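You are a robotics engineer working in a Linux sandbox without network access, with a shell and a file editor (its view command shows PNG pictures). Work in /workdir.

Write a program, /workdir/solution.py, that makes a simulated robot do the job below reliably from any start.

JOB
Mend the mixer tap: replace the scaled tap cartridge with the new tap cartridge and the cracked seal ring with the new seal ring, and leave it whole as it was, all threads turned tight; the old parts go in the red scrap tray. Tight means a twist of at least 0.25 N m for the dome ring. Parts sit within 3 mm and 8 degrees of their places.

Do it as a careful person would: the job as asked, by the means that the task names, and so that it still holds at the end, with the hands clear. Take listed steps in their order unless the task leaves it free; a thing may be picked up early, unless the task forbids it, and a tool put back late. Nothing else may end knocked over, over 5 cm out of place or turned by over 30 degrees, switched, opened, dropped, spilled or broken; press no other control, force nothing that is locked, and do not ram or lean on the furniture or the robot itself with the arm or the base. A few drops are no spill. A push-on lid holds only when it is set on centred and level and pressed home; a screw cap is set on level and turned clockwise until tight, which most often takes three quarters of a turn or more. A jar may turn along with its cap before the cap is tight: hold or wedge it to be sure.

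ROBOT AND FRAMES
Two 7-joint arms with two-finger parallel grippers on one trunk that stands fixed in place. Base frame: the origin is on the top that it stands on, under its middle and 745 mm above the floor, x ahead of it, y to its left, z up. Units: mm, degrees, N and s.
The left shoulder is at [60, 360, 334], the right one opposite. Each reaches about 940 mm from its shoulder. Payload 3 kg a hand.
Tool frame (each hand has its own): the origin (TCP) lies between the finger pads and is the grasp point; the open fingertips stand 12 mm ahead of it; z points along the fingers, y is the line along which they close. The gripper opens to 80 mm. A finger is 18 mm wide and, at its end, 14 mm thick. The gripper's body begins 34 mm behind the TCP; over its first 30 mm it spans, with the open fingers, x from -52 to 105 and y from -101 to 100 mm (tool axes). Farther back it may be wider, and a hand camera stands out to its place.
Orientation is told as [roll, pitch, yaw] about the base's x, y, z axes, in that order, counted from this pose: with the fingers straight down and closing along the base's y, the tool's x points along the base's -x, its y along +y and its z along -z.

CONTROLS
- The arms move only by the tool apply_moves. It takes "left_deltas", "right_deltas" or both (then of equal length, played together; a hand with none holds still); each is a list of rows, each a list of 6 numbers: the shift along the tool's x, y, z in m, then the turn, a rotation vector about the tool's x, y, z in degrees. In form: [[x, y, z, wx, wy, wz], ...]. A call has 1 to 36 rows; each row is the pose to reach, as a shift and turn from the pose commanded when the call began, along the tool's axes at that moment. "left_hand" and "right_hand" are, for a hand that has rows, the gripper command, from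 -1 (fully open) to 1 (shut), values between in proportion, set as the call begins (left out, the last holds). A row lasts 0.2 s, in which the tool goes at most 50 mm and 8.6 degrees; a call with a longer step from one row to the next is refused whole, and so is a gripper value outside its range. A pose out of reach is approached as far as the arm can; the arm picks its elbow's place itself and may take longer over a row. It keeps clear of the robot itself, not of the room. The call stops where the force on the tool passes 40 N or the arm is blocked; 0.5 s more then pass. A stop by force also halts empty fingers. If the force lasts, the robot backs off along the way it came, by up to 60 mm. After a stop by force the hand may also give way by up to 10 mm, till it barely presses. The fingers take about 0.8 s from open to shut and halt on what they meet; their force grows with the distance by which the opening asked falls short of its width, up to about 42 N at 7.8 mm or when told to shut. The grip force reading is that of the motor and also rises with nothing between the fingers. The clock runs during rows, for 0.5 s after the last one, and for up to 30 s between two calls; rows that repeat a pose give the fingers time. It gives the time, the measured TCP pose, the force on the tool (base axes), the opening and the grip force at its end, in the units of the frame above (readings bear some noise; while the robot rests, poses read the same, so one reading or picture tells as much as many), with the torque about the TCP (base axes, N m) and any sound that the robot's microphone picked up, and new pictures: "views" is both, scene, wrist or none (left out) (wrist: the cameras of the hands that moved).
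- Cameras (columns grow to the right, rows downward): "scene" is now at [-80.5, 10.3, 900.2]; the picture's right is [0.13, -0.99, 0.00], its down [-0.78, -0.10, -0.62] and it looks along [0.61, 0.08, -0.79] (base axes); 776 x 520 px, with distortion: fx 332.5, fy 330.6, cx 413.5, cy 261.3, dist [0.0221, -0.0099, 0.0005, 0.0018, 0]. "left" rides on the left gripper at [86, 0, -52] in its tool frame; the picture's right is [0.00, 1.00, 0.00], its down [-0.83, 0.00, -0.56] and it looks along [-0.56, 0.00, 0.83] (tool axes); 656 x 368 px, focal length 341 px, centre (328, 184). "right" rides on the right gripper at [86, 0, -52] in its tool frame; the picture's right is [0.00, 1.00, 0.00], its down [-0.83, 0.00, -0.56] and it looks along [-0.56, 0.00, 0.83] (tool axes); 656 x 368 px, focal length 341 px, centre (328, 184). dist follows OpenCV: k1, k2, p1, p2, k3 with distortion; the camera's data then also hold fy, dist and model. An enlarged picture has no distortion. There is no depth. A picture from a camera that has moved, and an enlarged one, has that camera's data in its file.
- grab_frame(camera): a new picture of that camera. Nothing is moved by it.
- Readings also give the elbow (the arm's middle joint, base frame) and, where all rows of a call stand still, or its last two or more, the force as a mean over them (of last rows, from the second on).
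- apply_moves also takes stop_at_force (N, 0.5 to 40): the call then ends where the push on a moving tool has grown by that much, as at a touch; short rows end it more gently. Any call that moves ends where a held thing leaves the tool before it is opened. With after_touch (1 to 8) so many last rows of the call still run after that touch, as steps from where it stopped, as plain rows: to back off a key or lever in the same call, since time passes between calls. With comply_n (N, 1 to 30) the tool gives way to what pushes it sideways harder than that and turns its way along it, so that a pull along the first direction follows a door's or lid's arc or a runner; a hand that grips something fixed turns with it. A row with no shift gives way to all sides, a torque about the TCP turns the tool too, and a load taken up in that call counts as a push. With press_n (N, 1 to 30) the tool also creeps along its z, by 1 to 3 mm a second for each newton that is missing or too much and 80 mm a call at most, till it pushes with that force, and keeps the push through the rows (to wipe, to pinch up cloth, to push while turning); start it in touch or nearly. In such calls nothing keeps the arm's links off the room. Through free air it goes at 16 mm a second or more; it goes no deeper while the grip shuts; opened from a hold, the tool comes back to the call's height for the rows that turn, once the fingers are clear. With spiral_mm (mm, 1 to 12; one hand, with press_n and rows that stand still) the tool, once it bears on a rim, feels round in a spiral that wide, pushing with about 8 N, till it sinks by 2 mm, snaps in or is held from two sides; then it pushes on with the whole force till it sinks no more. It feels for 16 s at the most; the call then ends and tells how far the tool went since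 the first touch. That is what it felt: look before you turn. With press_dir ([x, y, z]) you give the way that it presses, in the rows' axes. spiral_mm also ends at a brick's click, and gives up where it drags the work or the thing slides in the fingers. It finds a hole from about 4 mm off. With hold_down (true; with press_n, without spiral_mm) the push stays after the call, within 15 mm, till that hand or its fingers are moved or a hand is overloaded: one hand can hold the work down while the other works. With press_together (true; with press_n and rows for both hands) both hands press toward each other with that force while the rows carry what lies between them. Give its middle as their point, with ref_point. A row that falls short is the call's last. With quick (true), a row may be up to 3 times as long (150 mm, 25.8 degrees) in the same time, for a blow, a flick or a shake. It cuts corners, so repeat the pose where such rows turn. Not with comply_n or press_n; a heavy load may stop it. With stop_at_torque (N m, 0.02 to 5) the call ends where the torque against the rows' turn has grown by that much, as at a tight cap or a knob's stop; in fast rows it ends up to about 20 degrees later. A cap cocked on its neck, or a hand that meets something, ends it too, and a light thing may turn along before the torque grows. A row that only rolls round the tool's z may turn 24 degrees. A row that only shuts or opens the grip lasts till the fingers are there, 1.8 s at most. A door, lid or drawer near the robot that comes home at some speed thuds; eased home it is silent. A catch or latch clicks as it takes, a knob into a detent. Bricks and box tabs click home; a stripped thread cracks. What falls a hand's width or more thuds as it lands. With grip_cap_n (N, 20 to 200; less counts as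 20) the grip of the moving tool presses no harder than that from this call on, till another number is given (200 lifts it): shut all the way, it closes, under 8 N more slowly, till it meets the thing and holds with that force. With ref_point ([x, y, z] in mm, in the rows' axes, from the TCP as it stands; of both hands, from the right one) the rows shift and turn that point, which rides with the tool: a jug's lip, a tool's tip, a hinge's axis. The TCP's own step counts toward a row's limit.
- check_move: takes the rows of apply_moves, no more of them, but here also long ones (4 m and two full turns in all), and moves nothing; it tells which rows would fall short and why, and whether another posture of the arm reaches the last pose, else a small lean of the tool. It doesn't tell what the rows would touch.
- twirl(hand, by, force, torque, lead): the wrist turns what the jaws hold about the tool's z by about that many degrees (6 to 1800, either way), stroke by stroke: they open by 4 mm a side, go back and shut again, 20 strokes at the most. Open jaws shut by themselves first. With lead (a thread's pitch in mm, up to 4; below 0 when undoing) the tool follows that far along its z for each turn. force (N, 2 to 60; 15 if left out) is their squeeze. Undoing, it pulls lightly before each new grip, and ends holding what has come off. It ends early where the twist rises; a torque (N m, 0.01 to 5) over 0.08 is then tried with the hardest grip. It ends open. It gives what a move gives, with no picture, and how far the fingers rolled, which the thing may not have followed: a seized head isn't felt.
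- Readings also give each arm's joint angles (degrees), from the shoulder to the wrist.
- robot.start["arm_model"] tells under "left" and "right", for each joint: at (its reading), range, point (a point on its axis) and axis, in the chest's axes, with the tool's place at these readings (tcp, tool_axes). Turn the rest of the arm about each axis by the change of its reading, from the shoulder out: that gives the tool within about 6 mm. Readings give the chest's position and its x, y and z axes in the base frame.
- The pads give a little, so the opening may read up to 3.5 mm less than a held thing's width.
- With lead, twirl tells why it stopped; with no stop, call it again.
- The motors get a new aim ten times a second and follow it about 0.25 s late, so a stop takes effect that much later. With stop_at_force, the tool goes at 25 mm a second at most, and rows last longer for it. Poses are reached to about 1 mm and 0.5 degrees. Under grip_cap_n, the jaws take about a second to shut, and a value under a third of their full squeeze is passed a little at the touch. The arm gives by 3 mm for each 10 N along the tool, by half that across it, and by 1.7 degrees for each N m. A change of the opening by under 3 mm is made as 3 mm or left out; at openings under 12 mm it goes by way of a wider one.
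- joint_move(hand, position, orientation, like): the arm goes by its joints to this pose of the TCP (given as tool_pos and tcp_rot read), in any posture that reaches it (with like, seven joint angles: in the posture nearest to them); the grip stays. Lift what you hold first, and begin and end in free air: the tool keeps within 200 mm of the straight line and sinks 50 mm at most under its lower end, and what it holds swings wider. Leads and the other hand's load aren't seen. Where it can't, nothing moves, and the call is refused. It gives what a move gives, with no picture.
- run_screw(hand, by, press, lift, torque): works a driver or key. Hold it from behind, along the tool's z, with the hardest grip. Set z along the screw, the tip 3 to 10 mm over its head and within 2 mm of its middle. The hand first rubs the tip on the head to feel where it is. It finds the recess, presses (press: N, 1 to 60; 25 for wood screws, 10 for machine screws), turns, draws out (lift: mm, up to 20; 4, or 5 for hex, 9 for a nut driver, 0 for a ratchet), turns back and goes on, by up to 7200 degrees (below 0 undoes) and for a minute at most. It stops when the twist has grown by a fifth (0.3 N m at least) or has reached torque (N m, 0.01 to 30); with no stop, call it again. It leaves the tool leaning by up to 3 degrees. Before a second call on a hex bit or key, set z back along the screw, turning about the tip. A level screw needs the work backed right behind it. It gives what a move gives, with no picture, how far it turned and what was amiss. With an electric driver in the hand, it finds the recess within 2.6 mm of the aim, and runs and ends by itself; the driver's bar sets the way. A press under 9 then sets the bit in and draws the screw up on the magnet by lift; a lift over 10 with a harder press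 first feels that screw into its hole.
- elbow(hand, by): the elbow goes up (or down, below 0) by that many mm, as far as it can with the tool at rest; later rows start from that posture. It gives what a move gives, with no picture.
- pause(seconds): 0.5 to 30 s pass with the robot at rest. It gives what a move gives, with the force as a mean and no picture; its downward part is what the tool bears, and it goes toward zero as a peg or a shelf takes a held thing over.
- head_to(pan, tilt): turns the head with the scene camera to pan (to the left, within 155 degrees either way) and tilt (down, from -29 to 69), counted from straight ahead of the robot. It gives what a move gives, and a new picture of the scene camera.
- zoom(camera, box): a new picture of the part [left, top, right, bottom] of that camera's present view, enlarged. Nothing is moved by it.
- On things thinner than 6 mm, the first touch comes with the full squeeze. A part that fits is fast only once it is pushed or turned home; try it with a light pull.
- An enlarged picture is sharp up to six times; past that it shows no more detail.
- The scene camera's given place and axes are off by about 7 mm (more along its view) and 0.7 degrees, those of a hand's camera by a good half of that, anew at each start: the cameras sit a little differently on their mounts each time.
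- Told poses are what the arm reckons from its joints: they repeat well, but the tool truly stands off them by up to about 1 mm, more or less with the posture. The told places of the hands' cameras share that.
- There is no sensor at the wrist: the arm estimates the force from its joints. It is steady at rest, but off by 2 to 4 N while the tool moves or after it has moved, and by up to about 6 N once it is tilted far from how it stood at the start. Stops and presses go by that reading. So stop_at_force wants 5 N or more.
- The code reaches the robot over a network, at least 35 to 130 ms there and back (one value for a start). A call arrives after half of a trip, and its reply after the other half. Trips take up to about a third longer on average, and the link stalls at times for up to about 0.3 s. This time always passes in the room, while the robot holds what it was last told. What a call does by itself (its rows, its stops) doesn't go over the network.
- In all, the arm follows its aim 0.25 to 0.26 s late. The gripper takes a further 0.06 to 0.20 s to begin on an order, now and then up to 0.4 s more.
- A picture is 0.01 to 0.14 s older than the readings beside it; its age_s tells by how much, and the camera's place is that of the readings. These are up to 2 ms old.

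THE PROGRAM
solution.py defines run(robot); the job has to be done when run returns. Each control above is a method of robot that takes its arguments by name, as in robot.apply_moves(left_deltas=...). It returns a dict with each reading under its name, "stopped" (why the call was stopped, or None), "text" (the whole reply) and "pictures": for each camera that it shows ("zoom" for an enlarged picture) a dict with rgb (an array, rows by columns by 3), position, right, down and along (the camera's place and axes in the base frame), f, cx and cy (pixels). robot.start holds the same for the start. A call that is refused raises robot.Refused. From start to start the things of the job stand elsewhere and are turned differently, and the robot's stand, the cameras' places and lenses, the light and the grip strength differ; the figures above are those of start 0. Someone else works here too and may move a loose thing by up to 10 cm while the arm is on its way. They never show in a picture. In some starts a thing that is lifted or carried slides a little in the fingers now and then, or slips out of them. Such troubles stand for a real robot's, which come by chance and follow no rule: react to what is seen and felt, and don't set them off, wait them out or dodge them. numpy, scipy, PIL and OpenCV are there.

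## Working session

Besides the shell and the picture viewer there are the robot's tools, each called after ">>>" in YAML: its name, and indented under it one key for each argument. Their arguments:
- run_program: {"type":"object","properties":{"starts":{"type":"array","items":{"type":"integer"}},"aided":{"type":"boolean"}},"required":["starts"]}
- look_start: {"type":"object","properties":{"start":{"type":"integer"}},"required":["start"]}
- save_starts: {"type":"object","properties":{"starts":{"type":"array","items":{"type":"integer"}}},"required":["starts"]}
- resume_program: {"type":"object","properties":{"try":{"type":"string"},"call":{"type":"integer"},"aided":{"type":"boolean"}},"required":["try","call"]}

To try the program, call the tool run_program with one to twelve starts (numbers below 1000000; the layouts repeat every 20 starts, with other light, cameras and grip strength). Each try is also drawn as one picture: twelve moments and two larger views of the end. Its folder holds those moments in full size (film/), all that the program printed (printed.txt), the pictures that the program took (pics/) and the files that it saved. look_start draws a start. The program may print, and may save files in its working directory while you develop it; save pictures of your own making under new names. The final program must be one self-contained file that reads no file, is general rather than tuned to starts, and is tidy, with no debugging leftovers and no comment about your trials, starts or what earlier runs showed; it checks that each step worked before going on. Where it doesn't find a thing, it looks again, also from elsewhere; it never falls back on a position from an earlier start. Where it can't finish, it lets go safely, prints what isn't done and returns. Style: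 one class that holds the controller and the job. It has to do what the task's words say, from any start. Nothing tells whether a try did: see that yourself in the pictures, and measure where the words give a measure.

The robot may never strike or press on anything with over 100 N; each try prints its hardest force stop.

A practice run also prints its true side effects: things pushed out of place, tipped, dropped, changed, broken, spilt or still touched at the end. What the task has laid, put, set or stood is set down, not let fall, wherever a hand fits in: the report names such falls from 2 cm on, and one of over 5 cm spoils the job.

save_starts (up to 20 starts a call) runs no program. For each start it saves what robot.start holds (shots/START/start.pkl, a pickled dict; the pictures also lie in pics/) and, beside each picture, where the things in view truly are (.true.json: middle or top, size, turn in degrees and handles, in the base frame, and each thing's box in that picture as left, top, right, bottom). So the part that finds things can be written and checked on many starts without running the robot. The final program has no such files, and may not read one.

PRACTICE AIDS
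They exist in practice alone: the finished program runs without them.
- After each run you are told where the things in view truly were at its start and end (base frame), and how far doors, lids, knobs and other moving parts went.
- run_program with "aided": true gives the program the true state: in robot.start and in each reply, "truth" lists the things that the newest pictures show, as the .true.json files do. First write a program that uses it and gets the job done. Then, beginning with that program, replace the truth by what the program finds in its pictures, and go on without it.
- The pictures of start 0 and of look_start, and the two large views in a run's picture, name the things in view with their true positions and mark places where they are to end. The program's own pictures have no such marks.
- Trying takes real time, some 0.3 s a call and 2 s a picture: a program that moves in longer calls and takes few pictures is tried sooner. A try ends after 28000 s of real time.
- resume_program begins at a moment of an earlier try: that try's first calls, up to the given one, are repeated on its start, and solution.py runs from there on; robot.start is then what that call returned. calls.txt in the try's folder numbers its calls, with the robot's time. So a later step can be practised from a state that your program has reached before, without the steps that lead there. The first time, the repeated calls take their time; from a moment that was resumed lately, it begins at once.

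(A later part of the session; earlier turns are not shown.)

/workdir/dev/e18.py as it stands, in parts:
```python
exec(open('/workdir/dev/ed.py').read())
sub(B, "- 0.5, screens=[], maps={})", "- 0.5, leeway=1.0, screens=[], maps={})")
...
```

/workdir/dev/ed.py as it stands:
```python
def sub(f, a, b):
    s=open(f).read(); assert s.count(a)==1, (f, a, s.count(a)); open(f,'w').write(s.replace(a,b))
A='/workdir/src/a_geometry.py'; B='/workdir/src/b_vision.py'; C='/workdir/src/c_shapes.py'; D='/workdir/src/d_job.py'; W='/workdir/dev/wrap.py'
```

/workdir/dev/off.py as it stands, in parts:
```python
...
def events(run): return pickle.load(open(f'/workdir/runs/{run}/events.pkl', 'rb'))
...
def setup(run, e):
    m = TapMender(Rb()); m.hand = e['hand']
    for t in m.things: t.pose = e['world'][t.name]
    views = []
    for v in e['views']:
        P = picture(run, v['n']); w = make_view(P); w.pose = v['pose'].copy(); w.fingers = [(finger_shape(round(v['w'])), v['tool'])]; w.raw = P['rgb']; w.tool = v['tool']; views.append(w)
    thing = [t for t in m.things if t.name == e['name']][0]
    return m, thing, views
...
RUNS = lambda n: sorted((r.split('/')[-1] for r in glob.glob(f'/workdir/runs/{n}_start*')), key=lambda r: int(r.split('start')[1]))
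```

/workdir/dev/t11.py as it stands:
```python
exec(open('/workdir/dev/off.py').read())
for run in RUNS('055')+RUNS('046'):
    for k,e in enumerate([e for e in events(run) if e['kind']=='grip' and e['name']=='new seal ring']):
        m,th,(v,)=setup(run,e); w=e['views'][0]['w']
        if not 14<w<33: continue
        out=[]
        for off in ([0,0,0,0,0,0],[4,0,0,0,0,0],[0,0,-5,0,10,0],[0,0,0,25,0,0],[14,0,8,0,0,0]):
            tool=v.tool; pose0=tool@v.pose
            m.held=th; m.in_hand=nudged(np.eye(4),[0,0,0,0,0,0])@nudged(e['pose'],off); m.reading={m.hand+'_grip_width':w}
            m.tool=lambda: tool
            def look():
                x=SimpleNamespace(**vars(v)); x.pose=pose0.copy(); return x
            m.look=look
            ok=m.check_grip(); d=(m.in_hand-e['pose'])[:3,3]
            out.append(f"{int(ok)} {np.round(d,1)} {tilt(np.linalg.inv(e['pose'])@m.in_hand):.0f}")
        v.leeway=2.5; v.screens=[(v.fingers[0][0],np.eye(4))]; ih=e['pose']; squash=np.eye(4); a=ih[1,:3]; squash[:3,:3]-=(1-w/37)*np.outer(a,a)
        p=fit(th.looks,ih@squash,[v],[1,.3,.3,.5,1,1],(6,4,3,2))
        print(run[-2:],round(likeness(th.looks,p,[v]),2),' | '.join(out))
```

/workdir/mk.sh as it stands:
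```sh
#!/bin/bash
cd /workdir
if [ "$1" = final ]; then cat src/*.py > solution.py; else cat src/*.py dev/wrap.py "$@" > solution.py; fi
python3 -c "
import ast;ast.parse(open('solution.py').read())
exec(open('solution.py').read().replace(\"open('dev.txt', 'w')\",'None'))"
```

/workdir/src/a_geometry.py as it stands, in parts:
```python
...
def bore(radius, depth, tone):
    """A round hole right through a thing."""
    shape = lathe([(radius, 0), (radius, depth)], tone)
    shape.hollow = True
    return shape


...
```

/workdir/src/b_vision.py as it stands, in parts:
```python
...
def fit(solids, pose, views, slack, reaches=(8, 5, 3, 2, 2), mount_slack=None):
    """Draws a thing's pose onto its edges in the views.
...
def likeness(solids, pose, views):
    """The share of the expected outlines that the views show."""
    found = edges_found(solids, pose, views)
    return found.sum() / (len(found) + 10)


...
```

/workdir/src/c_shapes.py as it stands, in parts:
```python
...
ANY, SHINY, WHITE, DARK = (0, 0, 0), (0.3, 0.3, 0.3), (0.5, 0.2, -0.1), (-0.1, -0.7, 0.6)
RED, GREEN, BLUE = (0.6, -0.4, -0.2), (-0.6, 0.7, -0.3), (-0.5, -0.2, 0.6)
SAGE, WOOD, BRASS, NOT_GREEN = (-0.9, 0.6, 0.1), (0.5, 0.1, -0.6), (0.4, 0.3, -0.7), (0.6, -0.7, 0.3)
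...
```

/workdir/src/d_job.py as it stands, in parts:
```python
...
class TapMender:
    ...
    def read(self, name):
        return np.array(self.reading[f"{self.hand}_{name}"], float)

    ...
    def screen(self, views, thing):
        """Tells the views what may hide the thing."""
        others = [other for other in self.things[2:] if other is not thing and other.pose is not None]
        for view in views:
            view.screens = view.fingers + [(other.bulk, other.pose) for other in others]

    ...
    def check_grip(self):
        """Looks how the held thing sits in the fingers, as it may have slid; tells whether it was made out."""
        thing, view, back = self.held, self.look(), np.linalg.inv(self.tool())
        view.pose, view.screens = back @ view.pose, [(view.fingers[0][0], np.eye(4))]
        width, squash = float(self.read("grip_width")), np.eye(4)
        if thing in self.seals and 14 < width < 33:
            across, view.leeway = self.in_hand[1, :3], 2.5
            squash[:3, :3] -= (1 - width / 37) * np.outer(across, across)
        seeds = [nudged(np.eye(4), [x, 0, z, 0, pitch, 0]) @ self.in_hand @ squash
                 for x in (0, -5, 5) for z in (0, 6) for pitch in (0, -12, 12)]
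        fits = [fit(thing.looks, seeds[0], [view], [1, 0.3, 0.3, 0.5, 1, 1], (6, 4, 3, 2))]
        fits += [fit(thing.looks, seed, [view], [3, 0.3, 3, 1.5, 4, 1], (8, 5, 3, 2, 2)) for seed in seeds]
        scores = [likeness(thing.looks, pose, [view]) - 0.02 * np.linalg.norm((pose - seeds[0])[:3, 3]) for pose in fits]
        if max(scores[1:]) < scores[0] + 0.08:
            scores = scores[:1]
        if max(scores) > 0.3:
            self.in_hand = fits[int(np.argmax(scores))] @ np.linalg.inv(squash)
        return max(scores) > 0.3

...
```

```bash
cd /workdir; cat > dev/t12.py <<'E'
exec(open('/workdir/dev/off.py').read())
data=[]
for run in RUNS('055')+RUNS('046'):
    for k,e in enumerate([e for e in events(run) if e['kind']=='grip' and e['name']=='new seal ring']):
        m,th,(v,)=setup(run,e); w=e['views'][0]['w']
        if 14<w<33:
            v.screens=[(v.fingers[0][0],np.eye(4))]; data.append((v,w,e['pose']))
for sx in (0.97,1,1.02,1.04,1.07):
  for dw in (-0.7,0,.7,1.4):
    row=[]
    for hole in (12.85,13.4,14):
        looks=[th.looks[0],bore(hole,5.7,NOT_GREEN)]; S=[];Dd=[]
        for v,w,ih in data:
            sq=np.eye(4); a=ih[1,:3]; b=ih[0,:3]; sq[:3,:3]-=(1-(w+dw)/37)*np.outer(a,a)+(1-sx)*np.outer(b,b)
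            p=fit(looks,ih@sq,[v],[1,.3,.3,.5,1,1],(6,4,3,2)); S.append(likeness(looks,p,[v]))
            q=fit(looks,ih@sq,[v],[3,.3,3,1.5,4,1],(8,5,3,2,2)); Dd.append((q-ih)[2,3])
        row.append(f"{np.mean(S):.2f}/{np.min(S):.2f} dz {np.mean(Dd):+.1f}")
    print(sx,dw,' | '.join(row))
E
python3 dev/t12.py
```

```text
0.97 -0.7 0.30/0.15 dz -0.2 | 0.38/0.19 dz -0.5 | 0.37/0.23 dz -0.4
0.97 0 0.34/0.25 dz -0.1 | 0.48/0.32 dz -0.5 | 0.41/0.29 dz -0.4
0.97 0.7 0.44/0.23 dz +0.2 | 0.60/0.34 dz -0.1 | 0.43/0.37 dz -0.0
0.97 1.4 0.43/0.25 dz +0.5 | 0.53/0.37 dz +0.2 | 0.39/0.32 dz +0.1
1 -0.7 0.37/0.23 dz -0.1 | 0.46/0.31 dz -0.3 | 0.39/0.25 dz -0.3
1 0 0.45/0.31 dz +0.0 | 0.57/0.34 dz -0.3 | 0.44/0.32 dz -0.3
1 0.7 0.53/0.28 dz +0.4 | 0.67/0.42 dz +0.1 | 0.45/0.37 dz +0.0
1 1.4 0.51/0.29 dz +0.7 | 0.57/0.42 dz +0.4 | 0.37/0.30 dz +0.2
1.02 -0.7 0.39/0.25 dz -0.0 | 0.46/0.32 dz -0.1 | 0.38/0.24 dz -0.2
1.02 0 0.48/0.31 dz +0.1 | 0.59/0.37 dz -0.1 | 0.42/0.32 dz -0.2
1.02 0.7 0.52/0.28 dz +0.5 | 0.66/0.42 dz +0.2 | 0.40/0.31 dz +0.1
1.02 1.4 0.49/0.30 dz +0.9 | 0.53/0.39 dz +0.5 | 0.32/0.23 dz +0.2
1.04 -0.7 0.38/0.22 dz +0.0 | 0.41/0.27 dz +0.0 | 0.35/0.28 dz -0.2
1.04 0 0.46/0.32 dz +0.2 | 0.55/0.36 dz -0.0 | 0.38/0.25 dz -0.2
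1.04 0.7 0.49/0.27 dz +0.6 | 0.60/0.41 dz +0.3 | 0.35/0.17 dz +0.1
1.04 1.4 0.44/0.31 dz +1.0 | 0.44/0.27 dz +0.7 | 0.27/0.19 dz +0.3
1.07 -0.7 0.34/0.21 dz +0.1 | 0.33/0.27 dz +0.1 | 0.30/0.23 dz -0.0
1.07 0 0.41/0.26 dz +0.2 | 0.41/0.28 dz +0.2 | 0.31/0.19 dz -0.1
1.07 0.7 0.43/0.25 dz +0.6 | 0.41/0.25 dz +0.5 | 0.29/0.17 dz +0.2
1.07 1.4 0.34/0.23 dz +1.0 | 0.30/0.11 dz +0.9 | 0.25/0.13 dz +0.4
```

```bash
cd /workdir; cat >> dev/t12.py <<'E'
E
cat > dev/t13.py <<'E'
exec(open('/workdir/dev/off.py').read())
for name,tones in (('new seal ring',(GREEN,NOT_GREEN)),('old seal ring',(ANY,ANY))):
  data=[]
  for run in RUNS('055'):
    for e in [e for e in events(run) if e['kind']=='spot' and e['name']==name and e['pose'] is not None and len(e['views'])==2]:
        m,th,vs=setup(run,e); m.screen(vs,th); data.append((vs,e['pose']))
  for hole in (12.6,12.85,13.1,13.3,13.5):
    looks=[th.looks[0],bore(hole,5.7,tones[1])]
    S=np.array([likeness(looks,fit(looks,p,vs,[2,2,2,0,0,3],(4,3,2,2)),vs) for vs,p in data]); z=np.array([p[2,3] for _,p in data])
    print(name,hole,[f"{S[k].mean():.3f}" for k in (z<18,(z>18)&(z<60),z>60) if k.any()])
E
python3 dev/t13.py
```

```text
new seal ring 12.6 ['0.799', '0.773', '0.676']
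new seal ring 12.85 ['0.853', '0.731', '0.656']
new seal ring 13.1 ['0.809', '0.648', '0.608']
new seal ring 13.3 ['0.742', '0.548', '0.570']
new seal ring 13.5 ['0.643', '0.481', '0.513']
old seal ring 12.6 ['0.614', '0.533']
old seal ring 12.85 ['0.698', '0.633']
old seal ring 13.1 ['0.712', '0.686']
old seal ring 13.3 ['0.678', '0.713']
old seal ring 13.5 ['0.601', '0.698']
```

```bash
cd /workdir; python3 - <<'E'
exec(open('/workdir/dev/ed.py').read())
sub(D,"(1 - width / 37)","(1 - (width + 0.8) / 37)")
E
python3 dev/t11.py | cut -c1-90; ./mk.sh
```

```text
26 0.81 1 [0.4 0.1 0. ] 0 | 1 [ 1.7  0.1 -0.3] 0 | 1 [0.1 0.1 0.3] 1 | 0 [0. 0. 0.] 25 | 0
27 0.76 1 [-0.2 -0.2 -0. ] 0 | 1 [ 1.7 -0.2 -1.4] 1 | 1 [-2.1 -0.2  1.3] 1 | 0 [0. 0. 0.] 
28 0.83 1 [-0.1  0.2 -0. ] 0 | 1 [ 0.5  0.2 -0.5] 0 | 1 [ 0.2  0.2 -0.3] 0 | 0 [0. 0. 0.] 
29 0.6 1 [ 0.1 -0.1 -0. ] 0 | 1 [ 1.6 -0.2 -1.1] 1 | 1 [ 0.9 -0.2 -0.6] 1 | 0 [0. 0. 0.] 2
30 0.68 1 [-0.4 -0.1 -0.1] 0 | 1 [ 2.6 -0.1 -2.3] 1 | 1 [-2.1 -0.1  0.8] 1 | 0 [0. 0. 0.] 
30 0.62 1 [-0.  -0.2 -0. ] 0 | 1 [-0.7 -0.2  0.5] 1 | 1 [ 2.  -0.2 -1.3] 0 | 0 [0. 0. 0.] 
31 0.85 1 [ 0.9 -0.   0.1] 0 | 1 [ 1.9 -0.  -0.3] 0 | 1 [ 1.  -0.   0.1] 1 | 0 [0. 0. 0.] 
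32 0.79 1 [ 0.3 -0.2  0. ] 0 | 1 [ 1.3 -0.2 -0.5] 0 | 1 [ 0.8 -0.3 -0.1] 1 | 0 [0. 0. 0.] 
34 0.8 1 [ 0.4 -0.   0. ] 0 | 1 [ 2.  -0.  -0.3] 0 | 1 [0.6 0.  0. ] 0 | 0 [0. 0. 0.] 25 |
35 0.77 1 [-0.1  0.1 -0. ] 0 | 1 [-1.2  0.2  0.7] 1 | 1 [ 0.9  0.1 -0.6] 1 | 0 [0. 0. 0.] 
36 0.79 1 [ 1.6 -0.1  0.2] 0 | 1 [ 3.  -0.1 -0.1] 0 | 1 [ 1.6 -0.1  0.6] 1 | 0 [0. 0. 0.] 
37 0.8 1 [ 0.1 -0.  -0. ] 0 | 1 [ 1.3  0.1 -0.3] 0 | 1 [ 1.7  0.  -1.2] 1 | 0 [0. 0. 0.] 2
20 0.82 1 [-0.3 -0.2 -0. ] 0 | 1 [ 1.1 -0.1 -1. ] 0 | 1 [ 0.8 -0.2 -0.9] 1 | 0 [0. 0. 0.] 
23 0.79 1 [1.1 0.2 0.1] 0 | 1 [ 2.3  0.1 -0.2] 0 | 1 [1.3 0.2 0.3] 0 | 0 [0. 0. 0.] 25 | 0
25 0.83 1 [ 0.3 -0.2  0. ] 0 | 1 [ 1.6 -0.1 -0.3] 0 | 1 [-1.3 -0.3  1.2] 1 | 0 [0. 0. 0.] 
```

>>> run_program:
  starts: [33,36,38,39,40,41,42,43,44,45,46,47]

```text
start 33: the program ran to its end; ended at 518 s after 326 calls; force stops 1, the hardest at 40 N; side effects: none; picture: runs/056_start33/film.png
truly, at the start (base frame, mm): tap cartridge middle [422.0, 104.0, 46.0], turned -122.0 degrees; seal ring middle [506.0, 166.0, 23.0], turned 45.0 degrees; dome ring middle [396.0, -14.0, 98.0], turned 45.0 degrees; tap lever middle [419.0, -37.0, 131.0], turned 45.0 degrees; red scrap tray top [557.0, 55.0, 16.0], turned -154.0 degrees; scrap tray middle [557.0, 55.0, 25.0], turned -154.0 degrees; mixer tap leaflet middle [217.0, 170.0, 133.0], turned 45.0 degrees; tap body middle [415.0, -33.0, 54.0], turned 45.0 degrees; mixer tap board middle [407.0, -25.0, 11.0], turned 45.0 degrees
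truly, at the end (base frame, mm): tap cartridge middle [398.0, -14.0, 98.0], turned 45.0 degrees; seal ring middle [397.0, -13.0, 99.0], turned 71.0 degrees; dome ring middle [397.0, -14.0, 98.0], turned -171.0 degrees; tap lever middle [419.0, -37.0, 131.0], turned 44.0 degrees; scaled tap cartridge middle [524.0, 37.0, 50.0], turned 41.0 degrees; cracked seal ring middle [593.0, 72.0, 19.0], turned 99.0 degrees; red scrap tray top [558.0, 55.0, 16.0], turned -154.0 degrees; blue pyjama top middle [315.0, 547.0, 39.0], its own corners (two of the hem, then the upper outer ends) [[503.0, 531.0, 2.0], [298.0, 734.0, 2.0], [281.0, 611.0, 47.0], [375.0, 511.0, 47.0]], the middle of its top edge [385.0, 619.0, 47.0], 43% lying open
The tap is mended.

start 36: the program ran to its end; ended at 579 s after 353 calls; force stops 0; side effects: none; picture: runs/056_start36/film.png
truly, at the start (base frame, mm): tap cartridge middle [434.0, 101.0, 46.0], turned -142.0 degrees; seal ring middle [612.0, 202.0, 23.0], turned 45.0 degrees; dome ring middle [502.0, 21.0, 98.0], turned 45.0 degrees; tap lever middle [525.0, -2.0, 131.0], turned 45.0 degrees; red scrap tray top [674.0, 90.0, 16.0], turned 45.0 degrees; mixer tap leaflet middle [287.0, 156.0, 133.0], turned 43.0 degrees; tap body middle [521.0, 2.0, 54.0], turned 45.0 degrees; blue pyjama top middle [421.0, 582.0, 39.0], its own corners (two of the hem, then the upper outer ends) [[609.0, 566.0, 2.0], [404.0, 769.0, 2.0], [387.0, 647.0, 47.0], [481.0, 546.0, 47.0]], the middle of its top edge [491.0, 654.0, 47.0], 43% lying open; mixer tap board middle [513.0, 11.0, 11.0], turned 45.0 degrees; scrap tray middle [674.0, 90.0, 25.0], turned 45.0 degrees
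truly, at the end (base frame, mm): tap cartridge middle [504.0, 20.0, 98.0], turned 45.0 degrees; seal ring middle [502.0, 22.0, 99.0], turned 31.0 degrees; dome ring middle [502.0, 22.0, 98.0], turned 164.0 degrees; tap lever middle [525.0, -2.0, 131.0], turned 44.0 degrees; scaled tap cartridge middle [649.0, 62.0, 50.0], turned 46.0 degrees; cracked seal ring middle [703.0, 116.0, 19.0], turned 149.0 degrees; red scrap tray top [674.0, 90.0, 16.0], turned 45.0 degrees; blue pyjama top middle [421.0, 582.0, 39.0], its own corners (two of the hem, then the upper outer ends) [[609.0, 566.0, 2.0], [404.0, 769.0, 2.0], [387.0, 647.0, 47.0], [481.0, 546.0, 47.0]], the middle of its top edge [491.0, 654.0, 47.0], 43% lying open
The tap is mended.

start 38: the program ran to its end; ended at 518 s after 325 calls; force stops 0; side effects: none; picture: runs/056_start38/film.png
truly, at the start (base frame, mm): tap cartridge middle [431.0, 140.0, 46.0], turned 79.0 degrees; seal ring middle [541.0, 202.0, 23.0], turned 45.0 degrees; dome ring middle [431.0, 21.0, 98.0], turned 45.0 degrees; tap lever middle [454.0, -2.0, 131.0], turned 45.0 degrees; red scrap tray top [580.0, 65.0, 16.0], turned 151.0 degrees; tap body middle [450.0, 2.0, 54.0], turned 45.0 degrees; scrap tray middle [580.0, 65.0, 25.0], turned 151.0 degrees; mixer tap board middle [442.0, 11.0, 11.0], turned 45.0 degrees; blue pyjama top middle [350.0, 582.0, 39.0], its own corners (two of the hem, then the upper outer ends) [[538.0, 566.0, 2.0], [334.0, 769.0, 2.0], [316.0, 647.0, 47.0], [410.0, 546.0, 47.0]], the middle of its top edge [420.0, 654.0, 47.0], 43% lying open; mixer tap leaflet middle [231.0, 189.0, 133.0], turned 48.0 degrees
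truly, at the end (base frame, mm): tap cartridge middle [432.0, 21.0, 98.0], turned 44.0 degrees; seal ring middle [432.0, 22.0, 99.0], turned 45.0 degrees; dome ring middle [431.0, 21.0, 98.0], turned 179.0 degrees; tap lever middle [454.0, -2.0, 131.0], turned 44.0 degrees; scaled tap cartridge middle [548.0, 84.0, 50.0], turned 46.0 degrees; cracked seal ring middle [614.0, 46.0, 19.0], turned 31.0 degrees; red scrap tray top [580.0, 65.0, 16.0], turned 151.0 degrees; blue pyjama top middle [350.0, 582.0, 39.0], its own corners (two of the hem, then the upper outer ends) [[538.0, 566.0, 2.0], [334.0, 769.0, 2.0], [316.0, 647.0, 47.0], [410.0, 546.0, 47.0]], the middle of its top edge [420.0, 654.0, 47.0], 43% lying open
The tap is mended.

start 39: the program ran to its end; ended at 546 s after 328 calls; force stops 0; side effects: none; picture: runs/056_start39/film.png
truly, at the start (base frame, mm): tap cartridge middle [502.0, 156.0, 46.0], turned 30.0 degrees; seal ring middle [541.0, 202.0, 23.0], turned 45.0 degrees; dome ring middle [431.0, 21.0, 98.0], turned 45.0 degrees; tap lever middle [454.0, -2.0, 131.0], turned 45.0 degrees; red scrap tray top [603.0, 90.0, 16.0], turned 45.0 degrees; mixer tap leaflet middle [252.0, 175.0, 133.0], turned 42.0 degrees; scrap tray middle [603.0, 90.0, 25.0], turned 45.0 degrees; blue pyjama top middle [350.0, 582.0, 39.0], its own corners (two of the hem, then the upper outer ends) [[538.0, 566.0, 2.0], [334.0, 769.0, 2.0], [316.0, 647.0, 47.0], [410.0, 546.0, 47.0]], the middle of its top edge [420.0, 654.0, 47.0], 43% lying open; tap body middle [450.0, 2.0, 54.0], turned 45.0 degrees
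truly, at the end (base frame, mm): tap cartridge middle [433.0, 21.0, 98.0], turned 44.0 degrees; seal ring middle [432.0, 22.0, 99.0], turned 31.0 degrees; dome ring middle [431.0, 22.0, 98.0], turned 151.0 degrees; tap lever middle [454.0, -2.0, 131.0], turned 43.0 degrees; scaled tap cartridge middle [577.0, 61.0, 50.0], turned 45.0 degrees; cracked seal ring middle [632.0, 118.0, 19.0], turned 150.0 degrees; red scrap tray top [603.0, 90.0, 16.0], turned 45.0 degrees; blue pyjama top middle [350.0, 582.0, 39.0], its own corners (two of the hem, then the upper outer ends) [[538.0, 566.0, 2.0], [334.0, 769.0, 2.0], [316.0, 647.0, 47.0], [410.0, 546.0, 47.0]], the middle of its top edge [420.0, 654.0, 47.0], 43% lying open
The tap is mended.

start 40: the program ran to its end; ended at 641 s after 363 calls; force stops 0; side effects: none; picture: runs/056_start40/film.png
truly, at the start (base frame, mm): tap cartridge middle [479.0, 140.0, 46.0], turned -72.0 degrees; seal ring middle [612.0, 202.0, 23.0], turned 45.0 degrees; dome ring middle [502.0, 21.0, 98.0], turned 45.0 degrees; tap lever middle [525.0, -2.0, 131.0], turned 45.0 degrees; red scrap tray top [674.0, 90.0, 16.0], turned 45.0 degrees; tap body middle [521.0, 2.0, 54.0], turned 45.0 degrees; mixer tap board middle [513.0, 11.0, 11.0], turned 45.0 degrees; blue pyjama top middle [421.0, 582.0, 39.0], its own corners (two of the hem, then the upper outer ends) [[609.0, 566.0, 2.0], [404.0, 769.0, 2.0], [387.0, 647.0, 47.0], [481.0, 546.0, 47.0]], the middle of its top edge [491.0, 654.0, 47.0], 43% lying open; scrap tray middle [674.0, 90.0, 25.0], turned 45.0 degrees; mixer tap leaflet middle [270.0, 176.0, 133.0], turned 44.0 degrees
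truly, at the end (base frame, mm): tap cartridge middle [504.0, 20.0, 98.0], turned 45.0 degrees; seal ring middle [503.0, 21.0, 99.0], turned 29.0 degrees; dome ring middle [502.0, 21.0, 98.0], turned 165.0 degrees; tap lever middle [526.0, -1.0, 131.0], turned 47.0 degrees; scaled tap cartridge middle [648.0, 62.0, 50.0], turned 45.0 degrees; cracked seal ring middle [702.0, 116.0, 19.0], turned 148.0 degrees; red scrap tray top [674.0, 90.0, 16.0], turned 45.0 degrees; blue pyjama top middle [421.0, 582.0, 39.0], its own corners (two of the hem, then the upper outer ends) [[609.0, 566.0, 2.0], [404.0, 769.0, 2.0], [387.0, 647.0, 47.0], [481.0, 546.0, 47.0]], the middle of its top edge [491.0, 654.0, 47.0], 43% lying open
Trouble in taking the dome ring off: the dome ring slipped out of the fingers
Trouble in fitting the new cartridge: the new cartridge has moved
The tap is mended.

start 41: the program ran to its end; ended at 555 s after 343 calls; force stops 0; side effects: none; picture: runs/056_start41/film.png
truly, at the start (base frame, mm): tap cartridge middle [568.0, 112.0, 46.0], turned -11.0 degrees; seal ring middle [612.0, 202.0, 23.0], turned 45.0 degrees; dome ring middle [502.0, 21.0, 98.0], turned 45.0 degrees; tap lever middle [525.0, -2.0, 131.0], turned 45.0 degrees; red scrap tray top [674.0, 90.0, 16.0], turned 45.0 degrees; tap body middle [521.0, 2.0, 54.0], turned 45.0 degrees; mixer tap leaflet middle [263.0, 151.0, 133.0], turned 54.0 degrees; mixer tap board middle [513.0, 11.0, 11.0], turned 45.0 degrees; scrap tray middle [674.0, 90.0, 25.0], turned 45.0 degrees
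truly, at the end (base frame, mm): tap cartridge middle [503.0, 21.0, 98.0], turned 44.0 degrees; seal ring middle [502.0, 22.0, 99.0], turned 33.0 degrees; dome ring middle [502.0, 22.0, 98.0], turned 167.0 degrees; tap lever middle [524.0, -2.0, 131.0], turned 44.0 degrees; scaled tap cartridge middle [648.0, 61.0, 50.0], turned 45.0 degrees; cracked seal ring middle [702.0, 118.0, 19.0], turned 150.0 degrees; red scrap tray top [674.0, 90.0, 16.0], turned 45.0 degrees; blue pyjama top middle [421.0, 582.0, 39.0], its own corners (two of the hem, then the upper outer ends) [[609.0, 566.0, 2.0], [404.0, 769.0, 2.0], [387.0, 647.0, 47.0], [481.0, 546.0, 47.0]], the middle of its top edge [491.0, 654.0, 47.0], 43% lying open
The tap is mended.

start 42: the program ran to its end; ended at 521 s after 317 calls; force stops 0; side effects: none; picture: runs/056_start42/film.png
truly, at the start (base frame, mm): tap cartridge middle [508.0, 147.0, 46.0], turned 19.0 degrees; seal ring middle [541.0, 202.0, 23.0], turned 45.0 degrees; dome ring middle [431.0, 21.0, 98.0], turned 45.0 degrees; tap lever middle [454.0, -2.0, 131.0], turned 45.0 degrees; red scrap tray top [603.0, 90.0, 16.0], turned 45.0 degrees; tap body middle [450.0, 2.0, 54.0], turned 45.0 degrees; scrap tray middle [603.0, 90.0, 25.0], turned 45.0 degrees; mixer tap board middle [442.0, 11.0, 11.0], turned 45.0 degrees; mixer tap leaflet middle [248.0, 187.0, 133.0], turned 43.0 degrees
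truly, at the end (base frame, mm): tap cartridge middle [432.0, 21.0, 98.0], turned 45.0 degrees; seal ring middle [430.0, 22.0, 99.0], turned 31.0 degrees; dome ring middle [431.0, 22.0, 98.0], turned 174.0 degrees; tap lever middle [453.0, -2.0, 131.0], turned 44.0 degrees; scaled tap cartridge middle [578.0, 62.0, 50.0], turned 45.0 degrees; cracked seal ring middle [631.0, 120.0, 19.0], turned 150.0 degrees; red scrap tray top [604.0, 90.0, 16.0], turned 45.0 degrees; blue pyjama top middle [350.0, 582.0, 39.0], its own corners (two of the hem, then the upper outer ends) [[538.0, 566.0, 2.0], [334.0, 769.0, 2.0], [316.0, 647.0, 47.0], [410.0, 546.0, 47.0]], the middle of its top edge [420.0, 654.0, 47.0], 43% lying open
The tap is mended.

start 43: the program ran to its end; ended at 564 s after 345 calls; force stops 0; side effects: none; picture: runs/056_start43/film.png
truly, at the start (base frame, mm): tap cartridge middle [547.0, 214.0, 46.0], turned -131.0 degrees; seal ring middle [612.0, 202.0, 23.0], turned 45.0 degrees; dome ring middle [502.0, 21.0, 98.0], turned 45.0 degrees; tap lever middle [525.0, -2.0, 131.0], turned 45.0 degrees; red scrap tray top [672.0, 130.0, 16.0], turned -129.0 degrees; tap body middle [521.0, 2.0, 54.0], turned 45.0 degrees; mixer tap board middle [513.0, 11.0, 11.0], turned 45.0 degrees; scrap tray middle [672.0, 130.0, 25.0], turned -129.0 degrees; mixer tap leaflet middle [260.0, 151.0, 133.0], turned 49.0 degrees; blue pyjama top middle [421.0, 582.0, 39.0], its own corners (two of the hem, then the upper outer ends) [[609.0, 566.0, 2.0], [404.0, 769.0, 2.0], [387.0, 647.0, 47.0], [481.0, 546.0, 47.0]], the middle of its top edge [491.0, 654.0, 47.0], 43% lying open
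truly, at the end (base frame, mm): tap cartridge middle [504.0, 20.0, 98.0], turned 45.0 degrees; seal ring middle [503.0, 22.0, 99.0], turned 28.0 degrees; dome ring middle [503.0, 21.0, 98.0], turned 167.0 degrees; tap lever middle [526.0, -1.0, 131.0], turned 46.0 degrees; scaled tap cartridge middle [649.0, 98.0, 50.0], turned 51.0 degrees; cracked seal ring middle [696.0, 160.0, 19.0], turned -54.0 degrees; red scrap tray top [672.0, 130.0, 16.0], turned -129.0 degrees; blue pyjama top middle [421.0, 582.0, 39.0], its own corners (two of the hem, then the upper outer ends) [[609.0, 566.0, 2.0], [404.0, 769.0, 2.0], [387.0, 647.0, 47.0], [481.0, 546.0, 47.0]], the middle of its top edge [491.0, 654.0, 47.0], 43% lying open
The tap is mended.

start 44: the program ran to its end; ended at 501 s after 318 calls; force stops 0; side effects: none; picture: runs/056_start44/film.png
truly, at the start (base frame, mm): tap cartridge middle [484.0, 123.0, 46.0], turned 74.0 degrees; seal ring middle [541.0, 202.0, 23.0], turned 45.0 degrees; dome ring middle [431.0, 21.0, 98.0], turned 45.0 degrees; tap lever middle [454.0, -2.0, 131.0], turned 45.0 degrees; red scrap tray top [603.0, 90.0, 16.0], turned 45.0 degrees; mixer tap leaflet middle [237.0, 170.0, 133.0], turned 42.0 degrees; tap body middle [450.0, 2.0, 54.0], turned 45.0 degrees; mixer tap board middle [442.0, 11.0, 11.0], turned 45.0 degrees; scrap tray middle [603.0, 90.0, 25.0], turned 45.0 degrees; blue pyjama top middle [350.0, 582.0, 39.0], its own corners (two of the hem, then the upper outer ends) [[538.0, 566.0, 2.0], [334.0, 769.0, 2.0], [316.0, 647.0, 47.0], [410.0, 546.0, 47.0]], the middle of its top edge [420.0, 654.0, 47.0], 43% lying open
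truly, at the end (base frame, mm): tap cartridge middle [431.0, 21.0, 98.0], turned 44.0 degrees; seal ring middle [431.0, 22.0, 99.0], turned 29.0 degrees; dome ring middle [431.0, 22.0, 98.0], turned 155.0 degrees; tap lever middle [453.0, -2.0, 131.0], turned 44.0 degrees; scaled tap cartridge middle [577.0, 62.0, 50.0], turned 45.0 degrees; cracked seal ring middle [631.0, 119.0, 19.0], turned 150.0 degrees; red scrap tray top [603.0, 90.0, 16.0], turned 45.0 degrees; blue pyjama top middle [350.0, 582.0, 39.0], its own corners (two of the hem, then the upper outer ends) [[538.0, 566.0, 2.0], [334.0, 769.0, 2.0], [316.0, 647.0, 47.0], [410.0, 546.0, 47.0]], the middle of its top edge [420.0, 654.0, 47.0], 43% lying open
The tap is mended.

start 45: the program ran to its end; ended at 576 s after 340 calls; force stops 1, the hardest at 40 N; side effects: none; picture: runs/056_start45/film.png
truly, at the start (base frame, mm): tap cartridge middle [454.0, 109.0, 46.0], turned 180.0 degrees; seal ring middle [612.0, 202.0, 23.0], turned 45.0 degrees; dome ring middle [502.0, 21.0, 98.0], turned 45.0 degrees; tap lever middle [525.0, -2.0, 131.0], turned 45.0 degrees; red scrap tray top [674.0, 90.0, 16.0], turned 45.0 degrees; tap body middle [521.0, 2.0, 54.0], turned 45.0 degrees; mixer tap board middle [513.0, 11.0, 11.0], turned 45.0 degrees; scrap tray middle [674.0, 90.0, 25.0], turned 45.0 degrees; mixer tap leaflet middle [273.0, 152.0, 133.0], turned 43.0 degrees
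truly, at the end (base frame, mm): tap cartridge middle [502.0, 21.0, 98.0], turned 45.0 degrees; seal ring middle [501.0, 22.0, 99.0], turned 31.0 degrees; dome ring middle [501.0, 21.0, 98.0], turned -169.0 degrees; tap lever middle [525.0, -1.0, 131.0], turned 46.0 degrees; scaled tap cartridge middle [648.0, 61.0, 50.0], turned 46.0 degrees; cracked seal ring middle [701.0, 117.0, 19.0], turned 150.0 degrees; red scrap tray top [674.0, 90.0, 16.0], turned 45.0 degrees; blue pyjama top middle [421.0, 582.0, 39.0], its own corners (two of the hem, then the upper outer ends) [[609.0, 566.0, 2.0], [404.0, 769.0, 2.0], [387.0, 647.0, 47.0], [481.0, 546.0, 47.0]], the middle of its top edge [491.0, 654.0, 47.0], 43% lying open
The tap is mended.

start 46: the program ran to its end; ended at 518 s after 325 calls; force stops 0; side effects: none; picture: runs/056_start46/film.png
truly, at the start (base frame, mm): tap cartridge middle [382.0, 113.0, 46.0], turned -174.0 degrees; seal ring middle [541.0, 202.0, 23.0], turned 45.0 degrees; dome ring middle [431.0, 21.0, 98.0], turned 45.0 degrees; tap lever middle [454.0, -2.0, 131.0], turned 45.0 degrees; red scrap tray top [603.0, 90.0, 16.0], turned 45.0 degrees; mixer tap leaflet middle [232.0, 204.0, 133.0], turned 39.0 degrees; scrap tray middle [603.0, 90.0, 25.0], turned 45.0 degrees; tap body middle [450.0, 2.0, 54.0], turned 45.0 degrees
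truly, at the end (base frame, mm): tap cartridge middle [432.0, 21.0, 98.0], turned 45.0 degrees; seal ring middle [430.0, 22.0, 99.0], turned 31.0 degrees; dome ring middle [431.0, 21.0, 98.0], turned -175.0 degrees; tap lever middle [454.0, -2.0, 131.0], turned 44.0 degrees; scaled tap cartridge middle [580.0, 65.0, 50.0], turned 43.0 degrees; cracked seal ring middle [635.0, 119.0, 19.0], turned 134.0 degrees; red scrap tray top [608.0, 91.0, 16.0], turned 43.0 degrees; blue pyjama top middle [350.0, 582.0, 39.0], its own corners (two of the hem, then the upper outer ends) [[538.0, 566.0, 2.0], [334.0, 769.0, 2.0], [316.0, 647.0, 47.0], [410.0, 546.0, 47.0]], the middle of its top edge [420.0, 654.0, 47.0], 43% lying open
The tap is mended.

start 47: the program ran to its end; ended at 592 s after 361 calls; force stops 1, the hardest at 40 N; side effects: none; picture: runs/056_start47/film.png
truly, at the start (base frame, mm): tap cartridge middle [590.0, 318.0, 18.0], turned -42.0 degrees; seal ring middle [541.0, 202.0, 23.0], turned 45.0 degrees; dome ring middle [431.0, 21.0, 98.0], turned 45.0 degrees; tap lever middle [454.0, -2.0, 131.0], turned 45.0 degrees; red scrap tray top [593.0, 69.0, 16.0], turned -134.0 degrees; tap body middle [450.0, 2.0, 54.0], turned 45.0 degrees; mixer tap board middle [442.0, 11.0, 11.0], turned 45.0 degrees; scrap tray middle [593.0, 69.0, 25.0], turned -134.0 degrees
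truly, at the end (base frame, mm): tap cartridge middle [432.0, 20.0, 98.0], turned 45.0 degrees; seal ring middle [430.0, 22.0, 99.0], turned 28.0 degrees; dome ring middle [431.0, 21.0, 98.0], turned -109.0 degrees; tap lever middle [453.0, -2.0, 131.0], turned 44.0 degrees; scaled tap cartridge middle [569.0, 37.0, 50.0], turned 46.0 degrees; cracked seal ring middle [619.0, 98.0, 19.0], turned 136.0 degrees; red scrap tray top [593.0, 70.0, 16.0], turned -134.0 degrees; blue pyjama top middle [350.0, 582.0, 39.0], its own corners (two of the hem, then the upper outer ends) [[538.0, 566.0, 2.0], [334.0, 769.0, 2.0], [316.0, 647.0, 47.0], [410.0, 546.0, 47.0]], the middle of its top edge [420.0, 654.0, 47.0], 43% lying open
The tap is mended.
```

```bash
cd /workdir; for r in runs/056_start*; do echo -n "$r: "; sed -n '/# tighten/,/refit lever/p' $r/dev.txt | grep -B1 -A1 'n3 d.*3.0\]' | grep -o "T [-0-9.]*" | tr '\n' ' '; grep -c snap $r/dev.txt; done; grep -n 'scrap tray' runs/056_start46/dev.txt | cut -c1-120; sed -n '/# put_down scrap tray/,/# refit new cart/p' runs/056_start46/dev.txt | grep -v picture | cut -c1-210 | sed "s/{'right_hand': \(.....\)[0-9]*}/\1/" | head -40
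```

```text
runs/056_start33: T 0.0 T 0.21 T 0.43 T 0.51 T 0.13 1
runs/056_start36: T -0.33 T 0.85 T 0.61 T 0.52 T -0.07 1
runs/056_start38: T -0.24 T 1.06 T 0.85 T 0.64 T -0.04 1
runs/056_start39: T -0.25 T 0.04 T 0.16 T 0.24 T -0.13 T -0.14 T 0.91 T 0.86 T 0.73 T 0.3 1
runs/056_start40: T -0.32 T 0.72 T 0.65 T 0.46 T -0.09 1
runs/056_start41: T -0.3 T 0.82 T 0.64 T 0.6 T 0.28 1
runs/056_start42: T -0.47 T 0.71 T 0.63 T 0.47 T 0.04 1
runs/056_start43: T -0.22 T 0.8 T 0.51 T 0.44 T -0.18 1
runs/056_start44: T -0.26 T 0.33 T 0.48 T 0.79 T 0.33 1
runs/056_start45: T -0.02 T 0.58 T 0.55 T 0.4 T 0.05 1
runs/056_start46: T -0.31 T 0.18 T 0.42 T 0.54 T 0.09 1
runs/056_start47: T -0.11 T 0.75 T 0.55 T 0.56 T 0.05 1
22:  spot [1.3s] scrap tray: p [602.6, 90.8, 12.0] yaw 45.1 tilt 0.0 like [0.54, 0.71, 0.86, 0.8, 0.0]
124:  spot [0.1s] scrap tray: p [602.8, 90.9, 12.2] yaw 45.1 tilt 0.0 like [0.88, 0.61]
141:# put_down scrap tray (call 107 t183.3)
145:  confirm [0.0s] scrap tray p [603.3, 90.4, 12.2] yaw 45.1 tilt 0.0 like 0.78
168:  spot [0.1s] scrap tray: p [602.4, 90.5, 11.3] yaw 45.1 tilt 0.0 like [0.52, 0.88]
184:# put_down scrap tray (call 137 t222.3)
188:  confirm [0.0s] scrap tray p [602.8, 90.5, 11.3] yaw 45.0 tilt 0.0 like 0.46
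425:  spot [0.1s] scrap tray: p [608.4, 91.6, 12.5] yaw 43.1 tilt 0.0 like [0.88, 0.83]
# put_down scrap tray (call 107 t183.3)
  choose [0.0s] [575.6, 63.0, 80.2, 135.1, 0.0, 0.0]
    108 t186.8 r n14 d[73.1, -131.1, 33.7, 0.0, -0.1, -0.0]  -> [576.1, 64.0, 110.1] [0.0, 0.1, 135.1] F [0.2, -1.4, 1.7] T -0.19 w 8.3 g 38.1 J [8, 44, 37, 98, -33, 49, -76] E 515   
  confirm [0.0s] scrap tray p [603.3, 90.4, 12.2] yaw 45.1 tilt 0.0 like 0.78
  check_grip [0.3s] old cartridge: True diff [-0.1, -0.1, -0.0] rot [-0.2, -0.2, -0.2] like 0.47 p [575.9, 64.4, 46.1] yaw 45.3 tilt 0.2
    111 t188.9 r n6 d[0.0, 0.7, 26.0, 0.2, 0.1, 0.2] {'stop_at_force': 12} -> [575.1, 63.1, 83.9] [0.0, 0.0, 135.1] F [0.3, 0.0, 2.0] T -0.03 w 8.3 g 38.1 J [9, 46, 35, 98, -35, 47, -75] E 503   
    112 t190.5 r n5 d[0.1, 0.0, 4.9, 0.1, 0.1, 0.0] {'stop_at_force': 8} -> [575.4, 63.4, 80.2] [0.0, 0.1, 135.1] F [0.2, -1.0, 4.2] T 0.02 w 8.3 g 38.4 J [9, 47, 35, 98, -35, 47, -75] E 501   
    113 t191.4 r n1 d[0.0, 0.0, 0.0, 0.0, 0.0, 0.0] 0.475 -> [575.3, 63.4, 78.9] [0.0, 0.1, 135.1] F [0.3, -1.0, 1.6] T -0.01 w 21.4 g 0.0 J [9, 47, 35, 98, -35, 47, -75] E 500   
    114 t192.8 r n4 d[-0.4, -0.4, -59.5, -0.1, -0.1, -9.4]  -> [574.2, 63.7, 138.6] [-0.2, -0.1, 144.7] F [-0.4, -0.6, 2.6] T 0.06 w 21.4 g 0.0 J [4, 42, 41, 98, -34, 52, -85] E 526   
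    115 t194.4 r n1 d[0.0, 0.0, 0.0, 0.0, 0.0, 0.0] {'right_hand': -1.0} -> [574.3, 63.7, 138.4] [-0.2, -0.2, 144.6] F [-0.4, -0.5, 2.5] T 0.04 w 79.7 g 0.1 J [4, 42, 41, 98, -34, 52, -85] E 525   
    117 t197.6 r n13 d[0.4, -0.3, -0.2, -0.0, 0.2, 90.1]  -> [575.4, 64.2, 138.6] [0.0, 0.1, 54.2] F [0.2, 0.1, 2.7] T -0.03 w 79.7 g 0.0 J [18, 37, 25, 99, -20, 49, -3] E 542   
  spot [0.1s] old cartridge: p [575.2, 64.0, 16.5] yaw 44.7 tilt 0.0 like [0.55, 0.52] tint -0.10
# recover old seal ring (call 118 t197.6)
    119 t198.6 r n1 d[-0.0, 0.1, 29.3, 0.0, -0.0, -0.1]  -> [575.4, 63.5, 110.0] [0.0, 0.2, 54.4] F [1.5, -0.3, 3.1] T -0.12 w 79.7 g 0.0 J [18, 40, 24, 99, -21, 46, -2] E 529   
    121 t201.8 r n13 d[-0.1, 0.2, 0.2, 0.1, -0.1, -90.0]  -> [574.8, 64.2, 109.1] [-0.2, 0.1, 144.6] F [-0.2, 0.2, 2.1] T 0.09 w 79.7 g 0.1 J [5, 45, 40, 98, -36, 50, -84] E 511   
  spot [0.1s] old seal ring: p [575.2, 63.8, 48.0] yaw 44.8 tilt 0.0 like [0.62, 0.57] tint -0.08
# scrap old seal ring (call 122 t201.8)
    123 t202.9 r n2 d[7.7, -37.9, -60.6, -0.1, -0.0, -0.2]  -> [603.0, 90.2, 170.4] [-0.1, 0.0, 144.4] F [-0.1, -0.4, 1.0] T 0.01 w 79.7 g 0.0 J [8, 46, 41, 87, -33, 60, -87] E 510   
    125 t206.0 r n12 d[0.0, -0.1, 0.1, -0.0, 0.0, 89.9]  -> [603.5, 90.7, 169.9] [0.1, 0.1, 54.5] F [1.7, 0.1, 1.9] T -0.14 w 79.7 g 0.0 J [20, 41, 25, 88, -19, 56, -4] E 525   
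  spot [0.1s] scrap tray: p [602.4, 90.5, 11.3] yaw 45.1 tilt 0.0 like [0.52, 0.88]
    127 t207.1 r n2 d[38.0, 7.5, 61.3, 0.0, -0.0, 0.2]  -> [575.0, 63.9, 109.3] [0.0, 0.1, 54.5] F [-0.1, 0.6, 2.1] T 0.02 w 79.7 g 0.0 J [17, 40, 25, 99, -22, 46, -2] E 528   
    129 t210.2 r n12 d[-0.0, -0.1, 0.2, 0.0, -0.0, -90.0]  -> [576.2, 63.5, 108.9] [0.0, -0.1, 144.6] F [1.6, -1.7, 2.9] T 0.09 w 79.7 g 0.0 J [5, 46, 40, 98, -36, 50, -84] E 510   
  spot [0.1s] old seal ring: p [575.0, 64.1, 48.0] yaw 44.8 tilt 0.0 like [0.5, 0.65] tint -0.08
# pick_up old seal ring (call 130 t210.2)
  choose [0.1s] [575.0, 64.1, 56.0, 134.8, 0.0, 0.0]
    131 t211.5 r n1 d[0.0, 0.0, 0.0, 0.0, 0.0, 0.0] -0.25 -> [575.0, 64.1, 108.5] [0.0, 0.0, 144.6] F [0.5, -0.6, 2.6] T 0.05 w 49.6 g 0.0 J [5, 46, 40, 98, -36, 50, -84] E 510   
    132 t212.9 r n4 d[-0.4, 0.0, 24.9, 0.0, 0.0, 9.8]  -> [574.9, 63.3, 83.3] [0.1, 0.1, 134.8] F [0.0, -0.6, 3.6] T -0.06 w 49.6 g 0.1 J [8, 47, 36, 98, -36, 48, -74] E 500   
  confirm [0.0s] old seal ring p [575.2, 63.8, 48.0] yaw 44.8 tilt 0.0 like 0.53
    134 t214.7 r n6 d[0.1, -0.3, 27.5, 0.0, -0.0, 0.0] {'stop_at_force': 12} -> [575.2, 63.7, 56.3] [0.1, 0.1, 134.9] F [0.8, 0.5, 1.9] T -0.15 w 49.6 g 0.0 J [8, 50, 36, 96, -39, 46, -73] E 483   
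    135 t216.4 r n1 d[0.0, 0.0, 0.0, 0.0, 0.0, 0.0] {'right_hand': 1.0} -> [575.2, 63.7, 56.3] [0.1, 0.1, 134.8] F [1.0, 0.8, 1.9] T -0.15 w 35.8 g 37.8 J [8, 50, 36, 97, -39, 46, -73] E 484   
    136 t218.5 r n8 d[0.0, 0.0, -14.0, -0.0, 0.0, 0.0]  -> [575.2, 63.9, 70.3] [0.1, 0.1, 134.9] F [0.5, -0.3, 2.2] T -0.23 w 35.8 g 38.5 J [7, 49, 37, 97, -38, 47, -73] E 491   
    137 t222.3 r n16 d[0.1, 0.1, -32.0, 0.0, -0.0, 0.0]  -> [575.0, 63.7, 102.6] [0.1, 0.1, 134.9] F [0.4, -0.7, 0.5] T -0.12 w 17.6 g 38.2 J [6, 46, 39, 98, -36, 50, -74] E 509   
# put_down scrap tray (call 137 t222.3)
  choose [0.2s] [630.0, 118.2, 28.8, 225.1, 0.0, 0.0]
    138 t226.6 r n17 d[0.1, -77.3, -2.8, 0.1, 0.0, -90.3]  -> [630.3, 118.0, 104.9] [-0.2, 0.2, -135.2] F [1.3, -0.7, 1.2] T -0.11 w 17.6 g 38.4 J [9, 63, 48, 73, -47, 64, -164] E 429   
  confirm [0.0s] scrap tray p [602.8, 90.5, 11.3] yaw 45.0 tilt 0.0 like 0.46
    140 t230.2 r n15 d[-0.1, -0.0, 72.1, -0.1, -0.1, -0.1] {'stop_at_force': 12} -> [629.7, 118.4, 33.1] [-0.2, 0.2, -134.8] F [0.4, -0.1, 1.0] T 0.01 w 17.6 g 37.8 J [11, 70, 45, 70, -50, 59, -164] E 388   
    141 t231.9 r n6 d[0.0, 0.1, 5.1, -0.1, -0.1, 0.0] {'stop_at_force': 8} -> [630.3, 118.1, 29.0] [-0.1, 0.2, -134.8] F [-0.6, -2.3, 4.3] T 0.06 w 17.6 g 38.0 J [11, 70, 45, 70, -51, 59, -164] E 385   
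    142 t233.1 r n1 d[0.0, 0.0, 0.0, 0.0, 0.0, 0.0] -0.25 -> [630.9, 118.1, 29.2] [-0.1, 0.2, -134.8] F [0.9, -0.9, 4.2] T -0.17 w 50.2 g 0.1 J [11, 70, 45, 70, -51, 59, -164] E 385   
    143 t236.5 r n14 d[0.0, -0.1, -71.4, -0.1, -0.1, 80.2]  -> [629.8, 118.5, 99.1] [0.1, -0.1, 144.8] F [-0.7, -0.7, 1.1] T -0.2 w 50.6 g 0.0 J [15, 59, 38, 73, -37, 60, -88] E 442   
```

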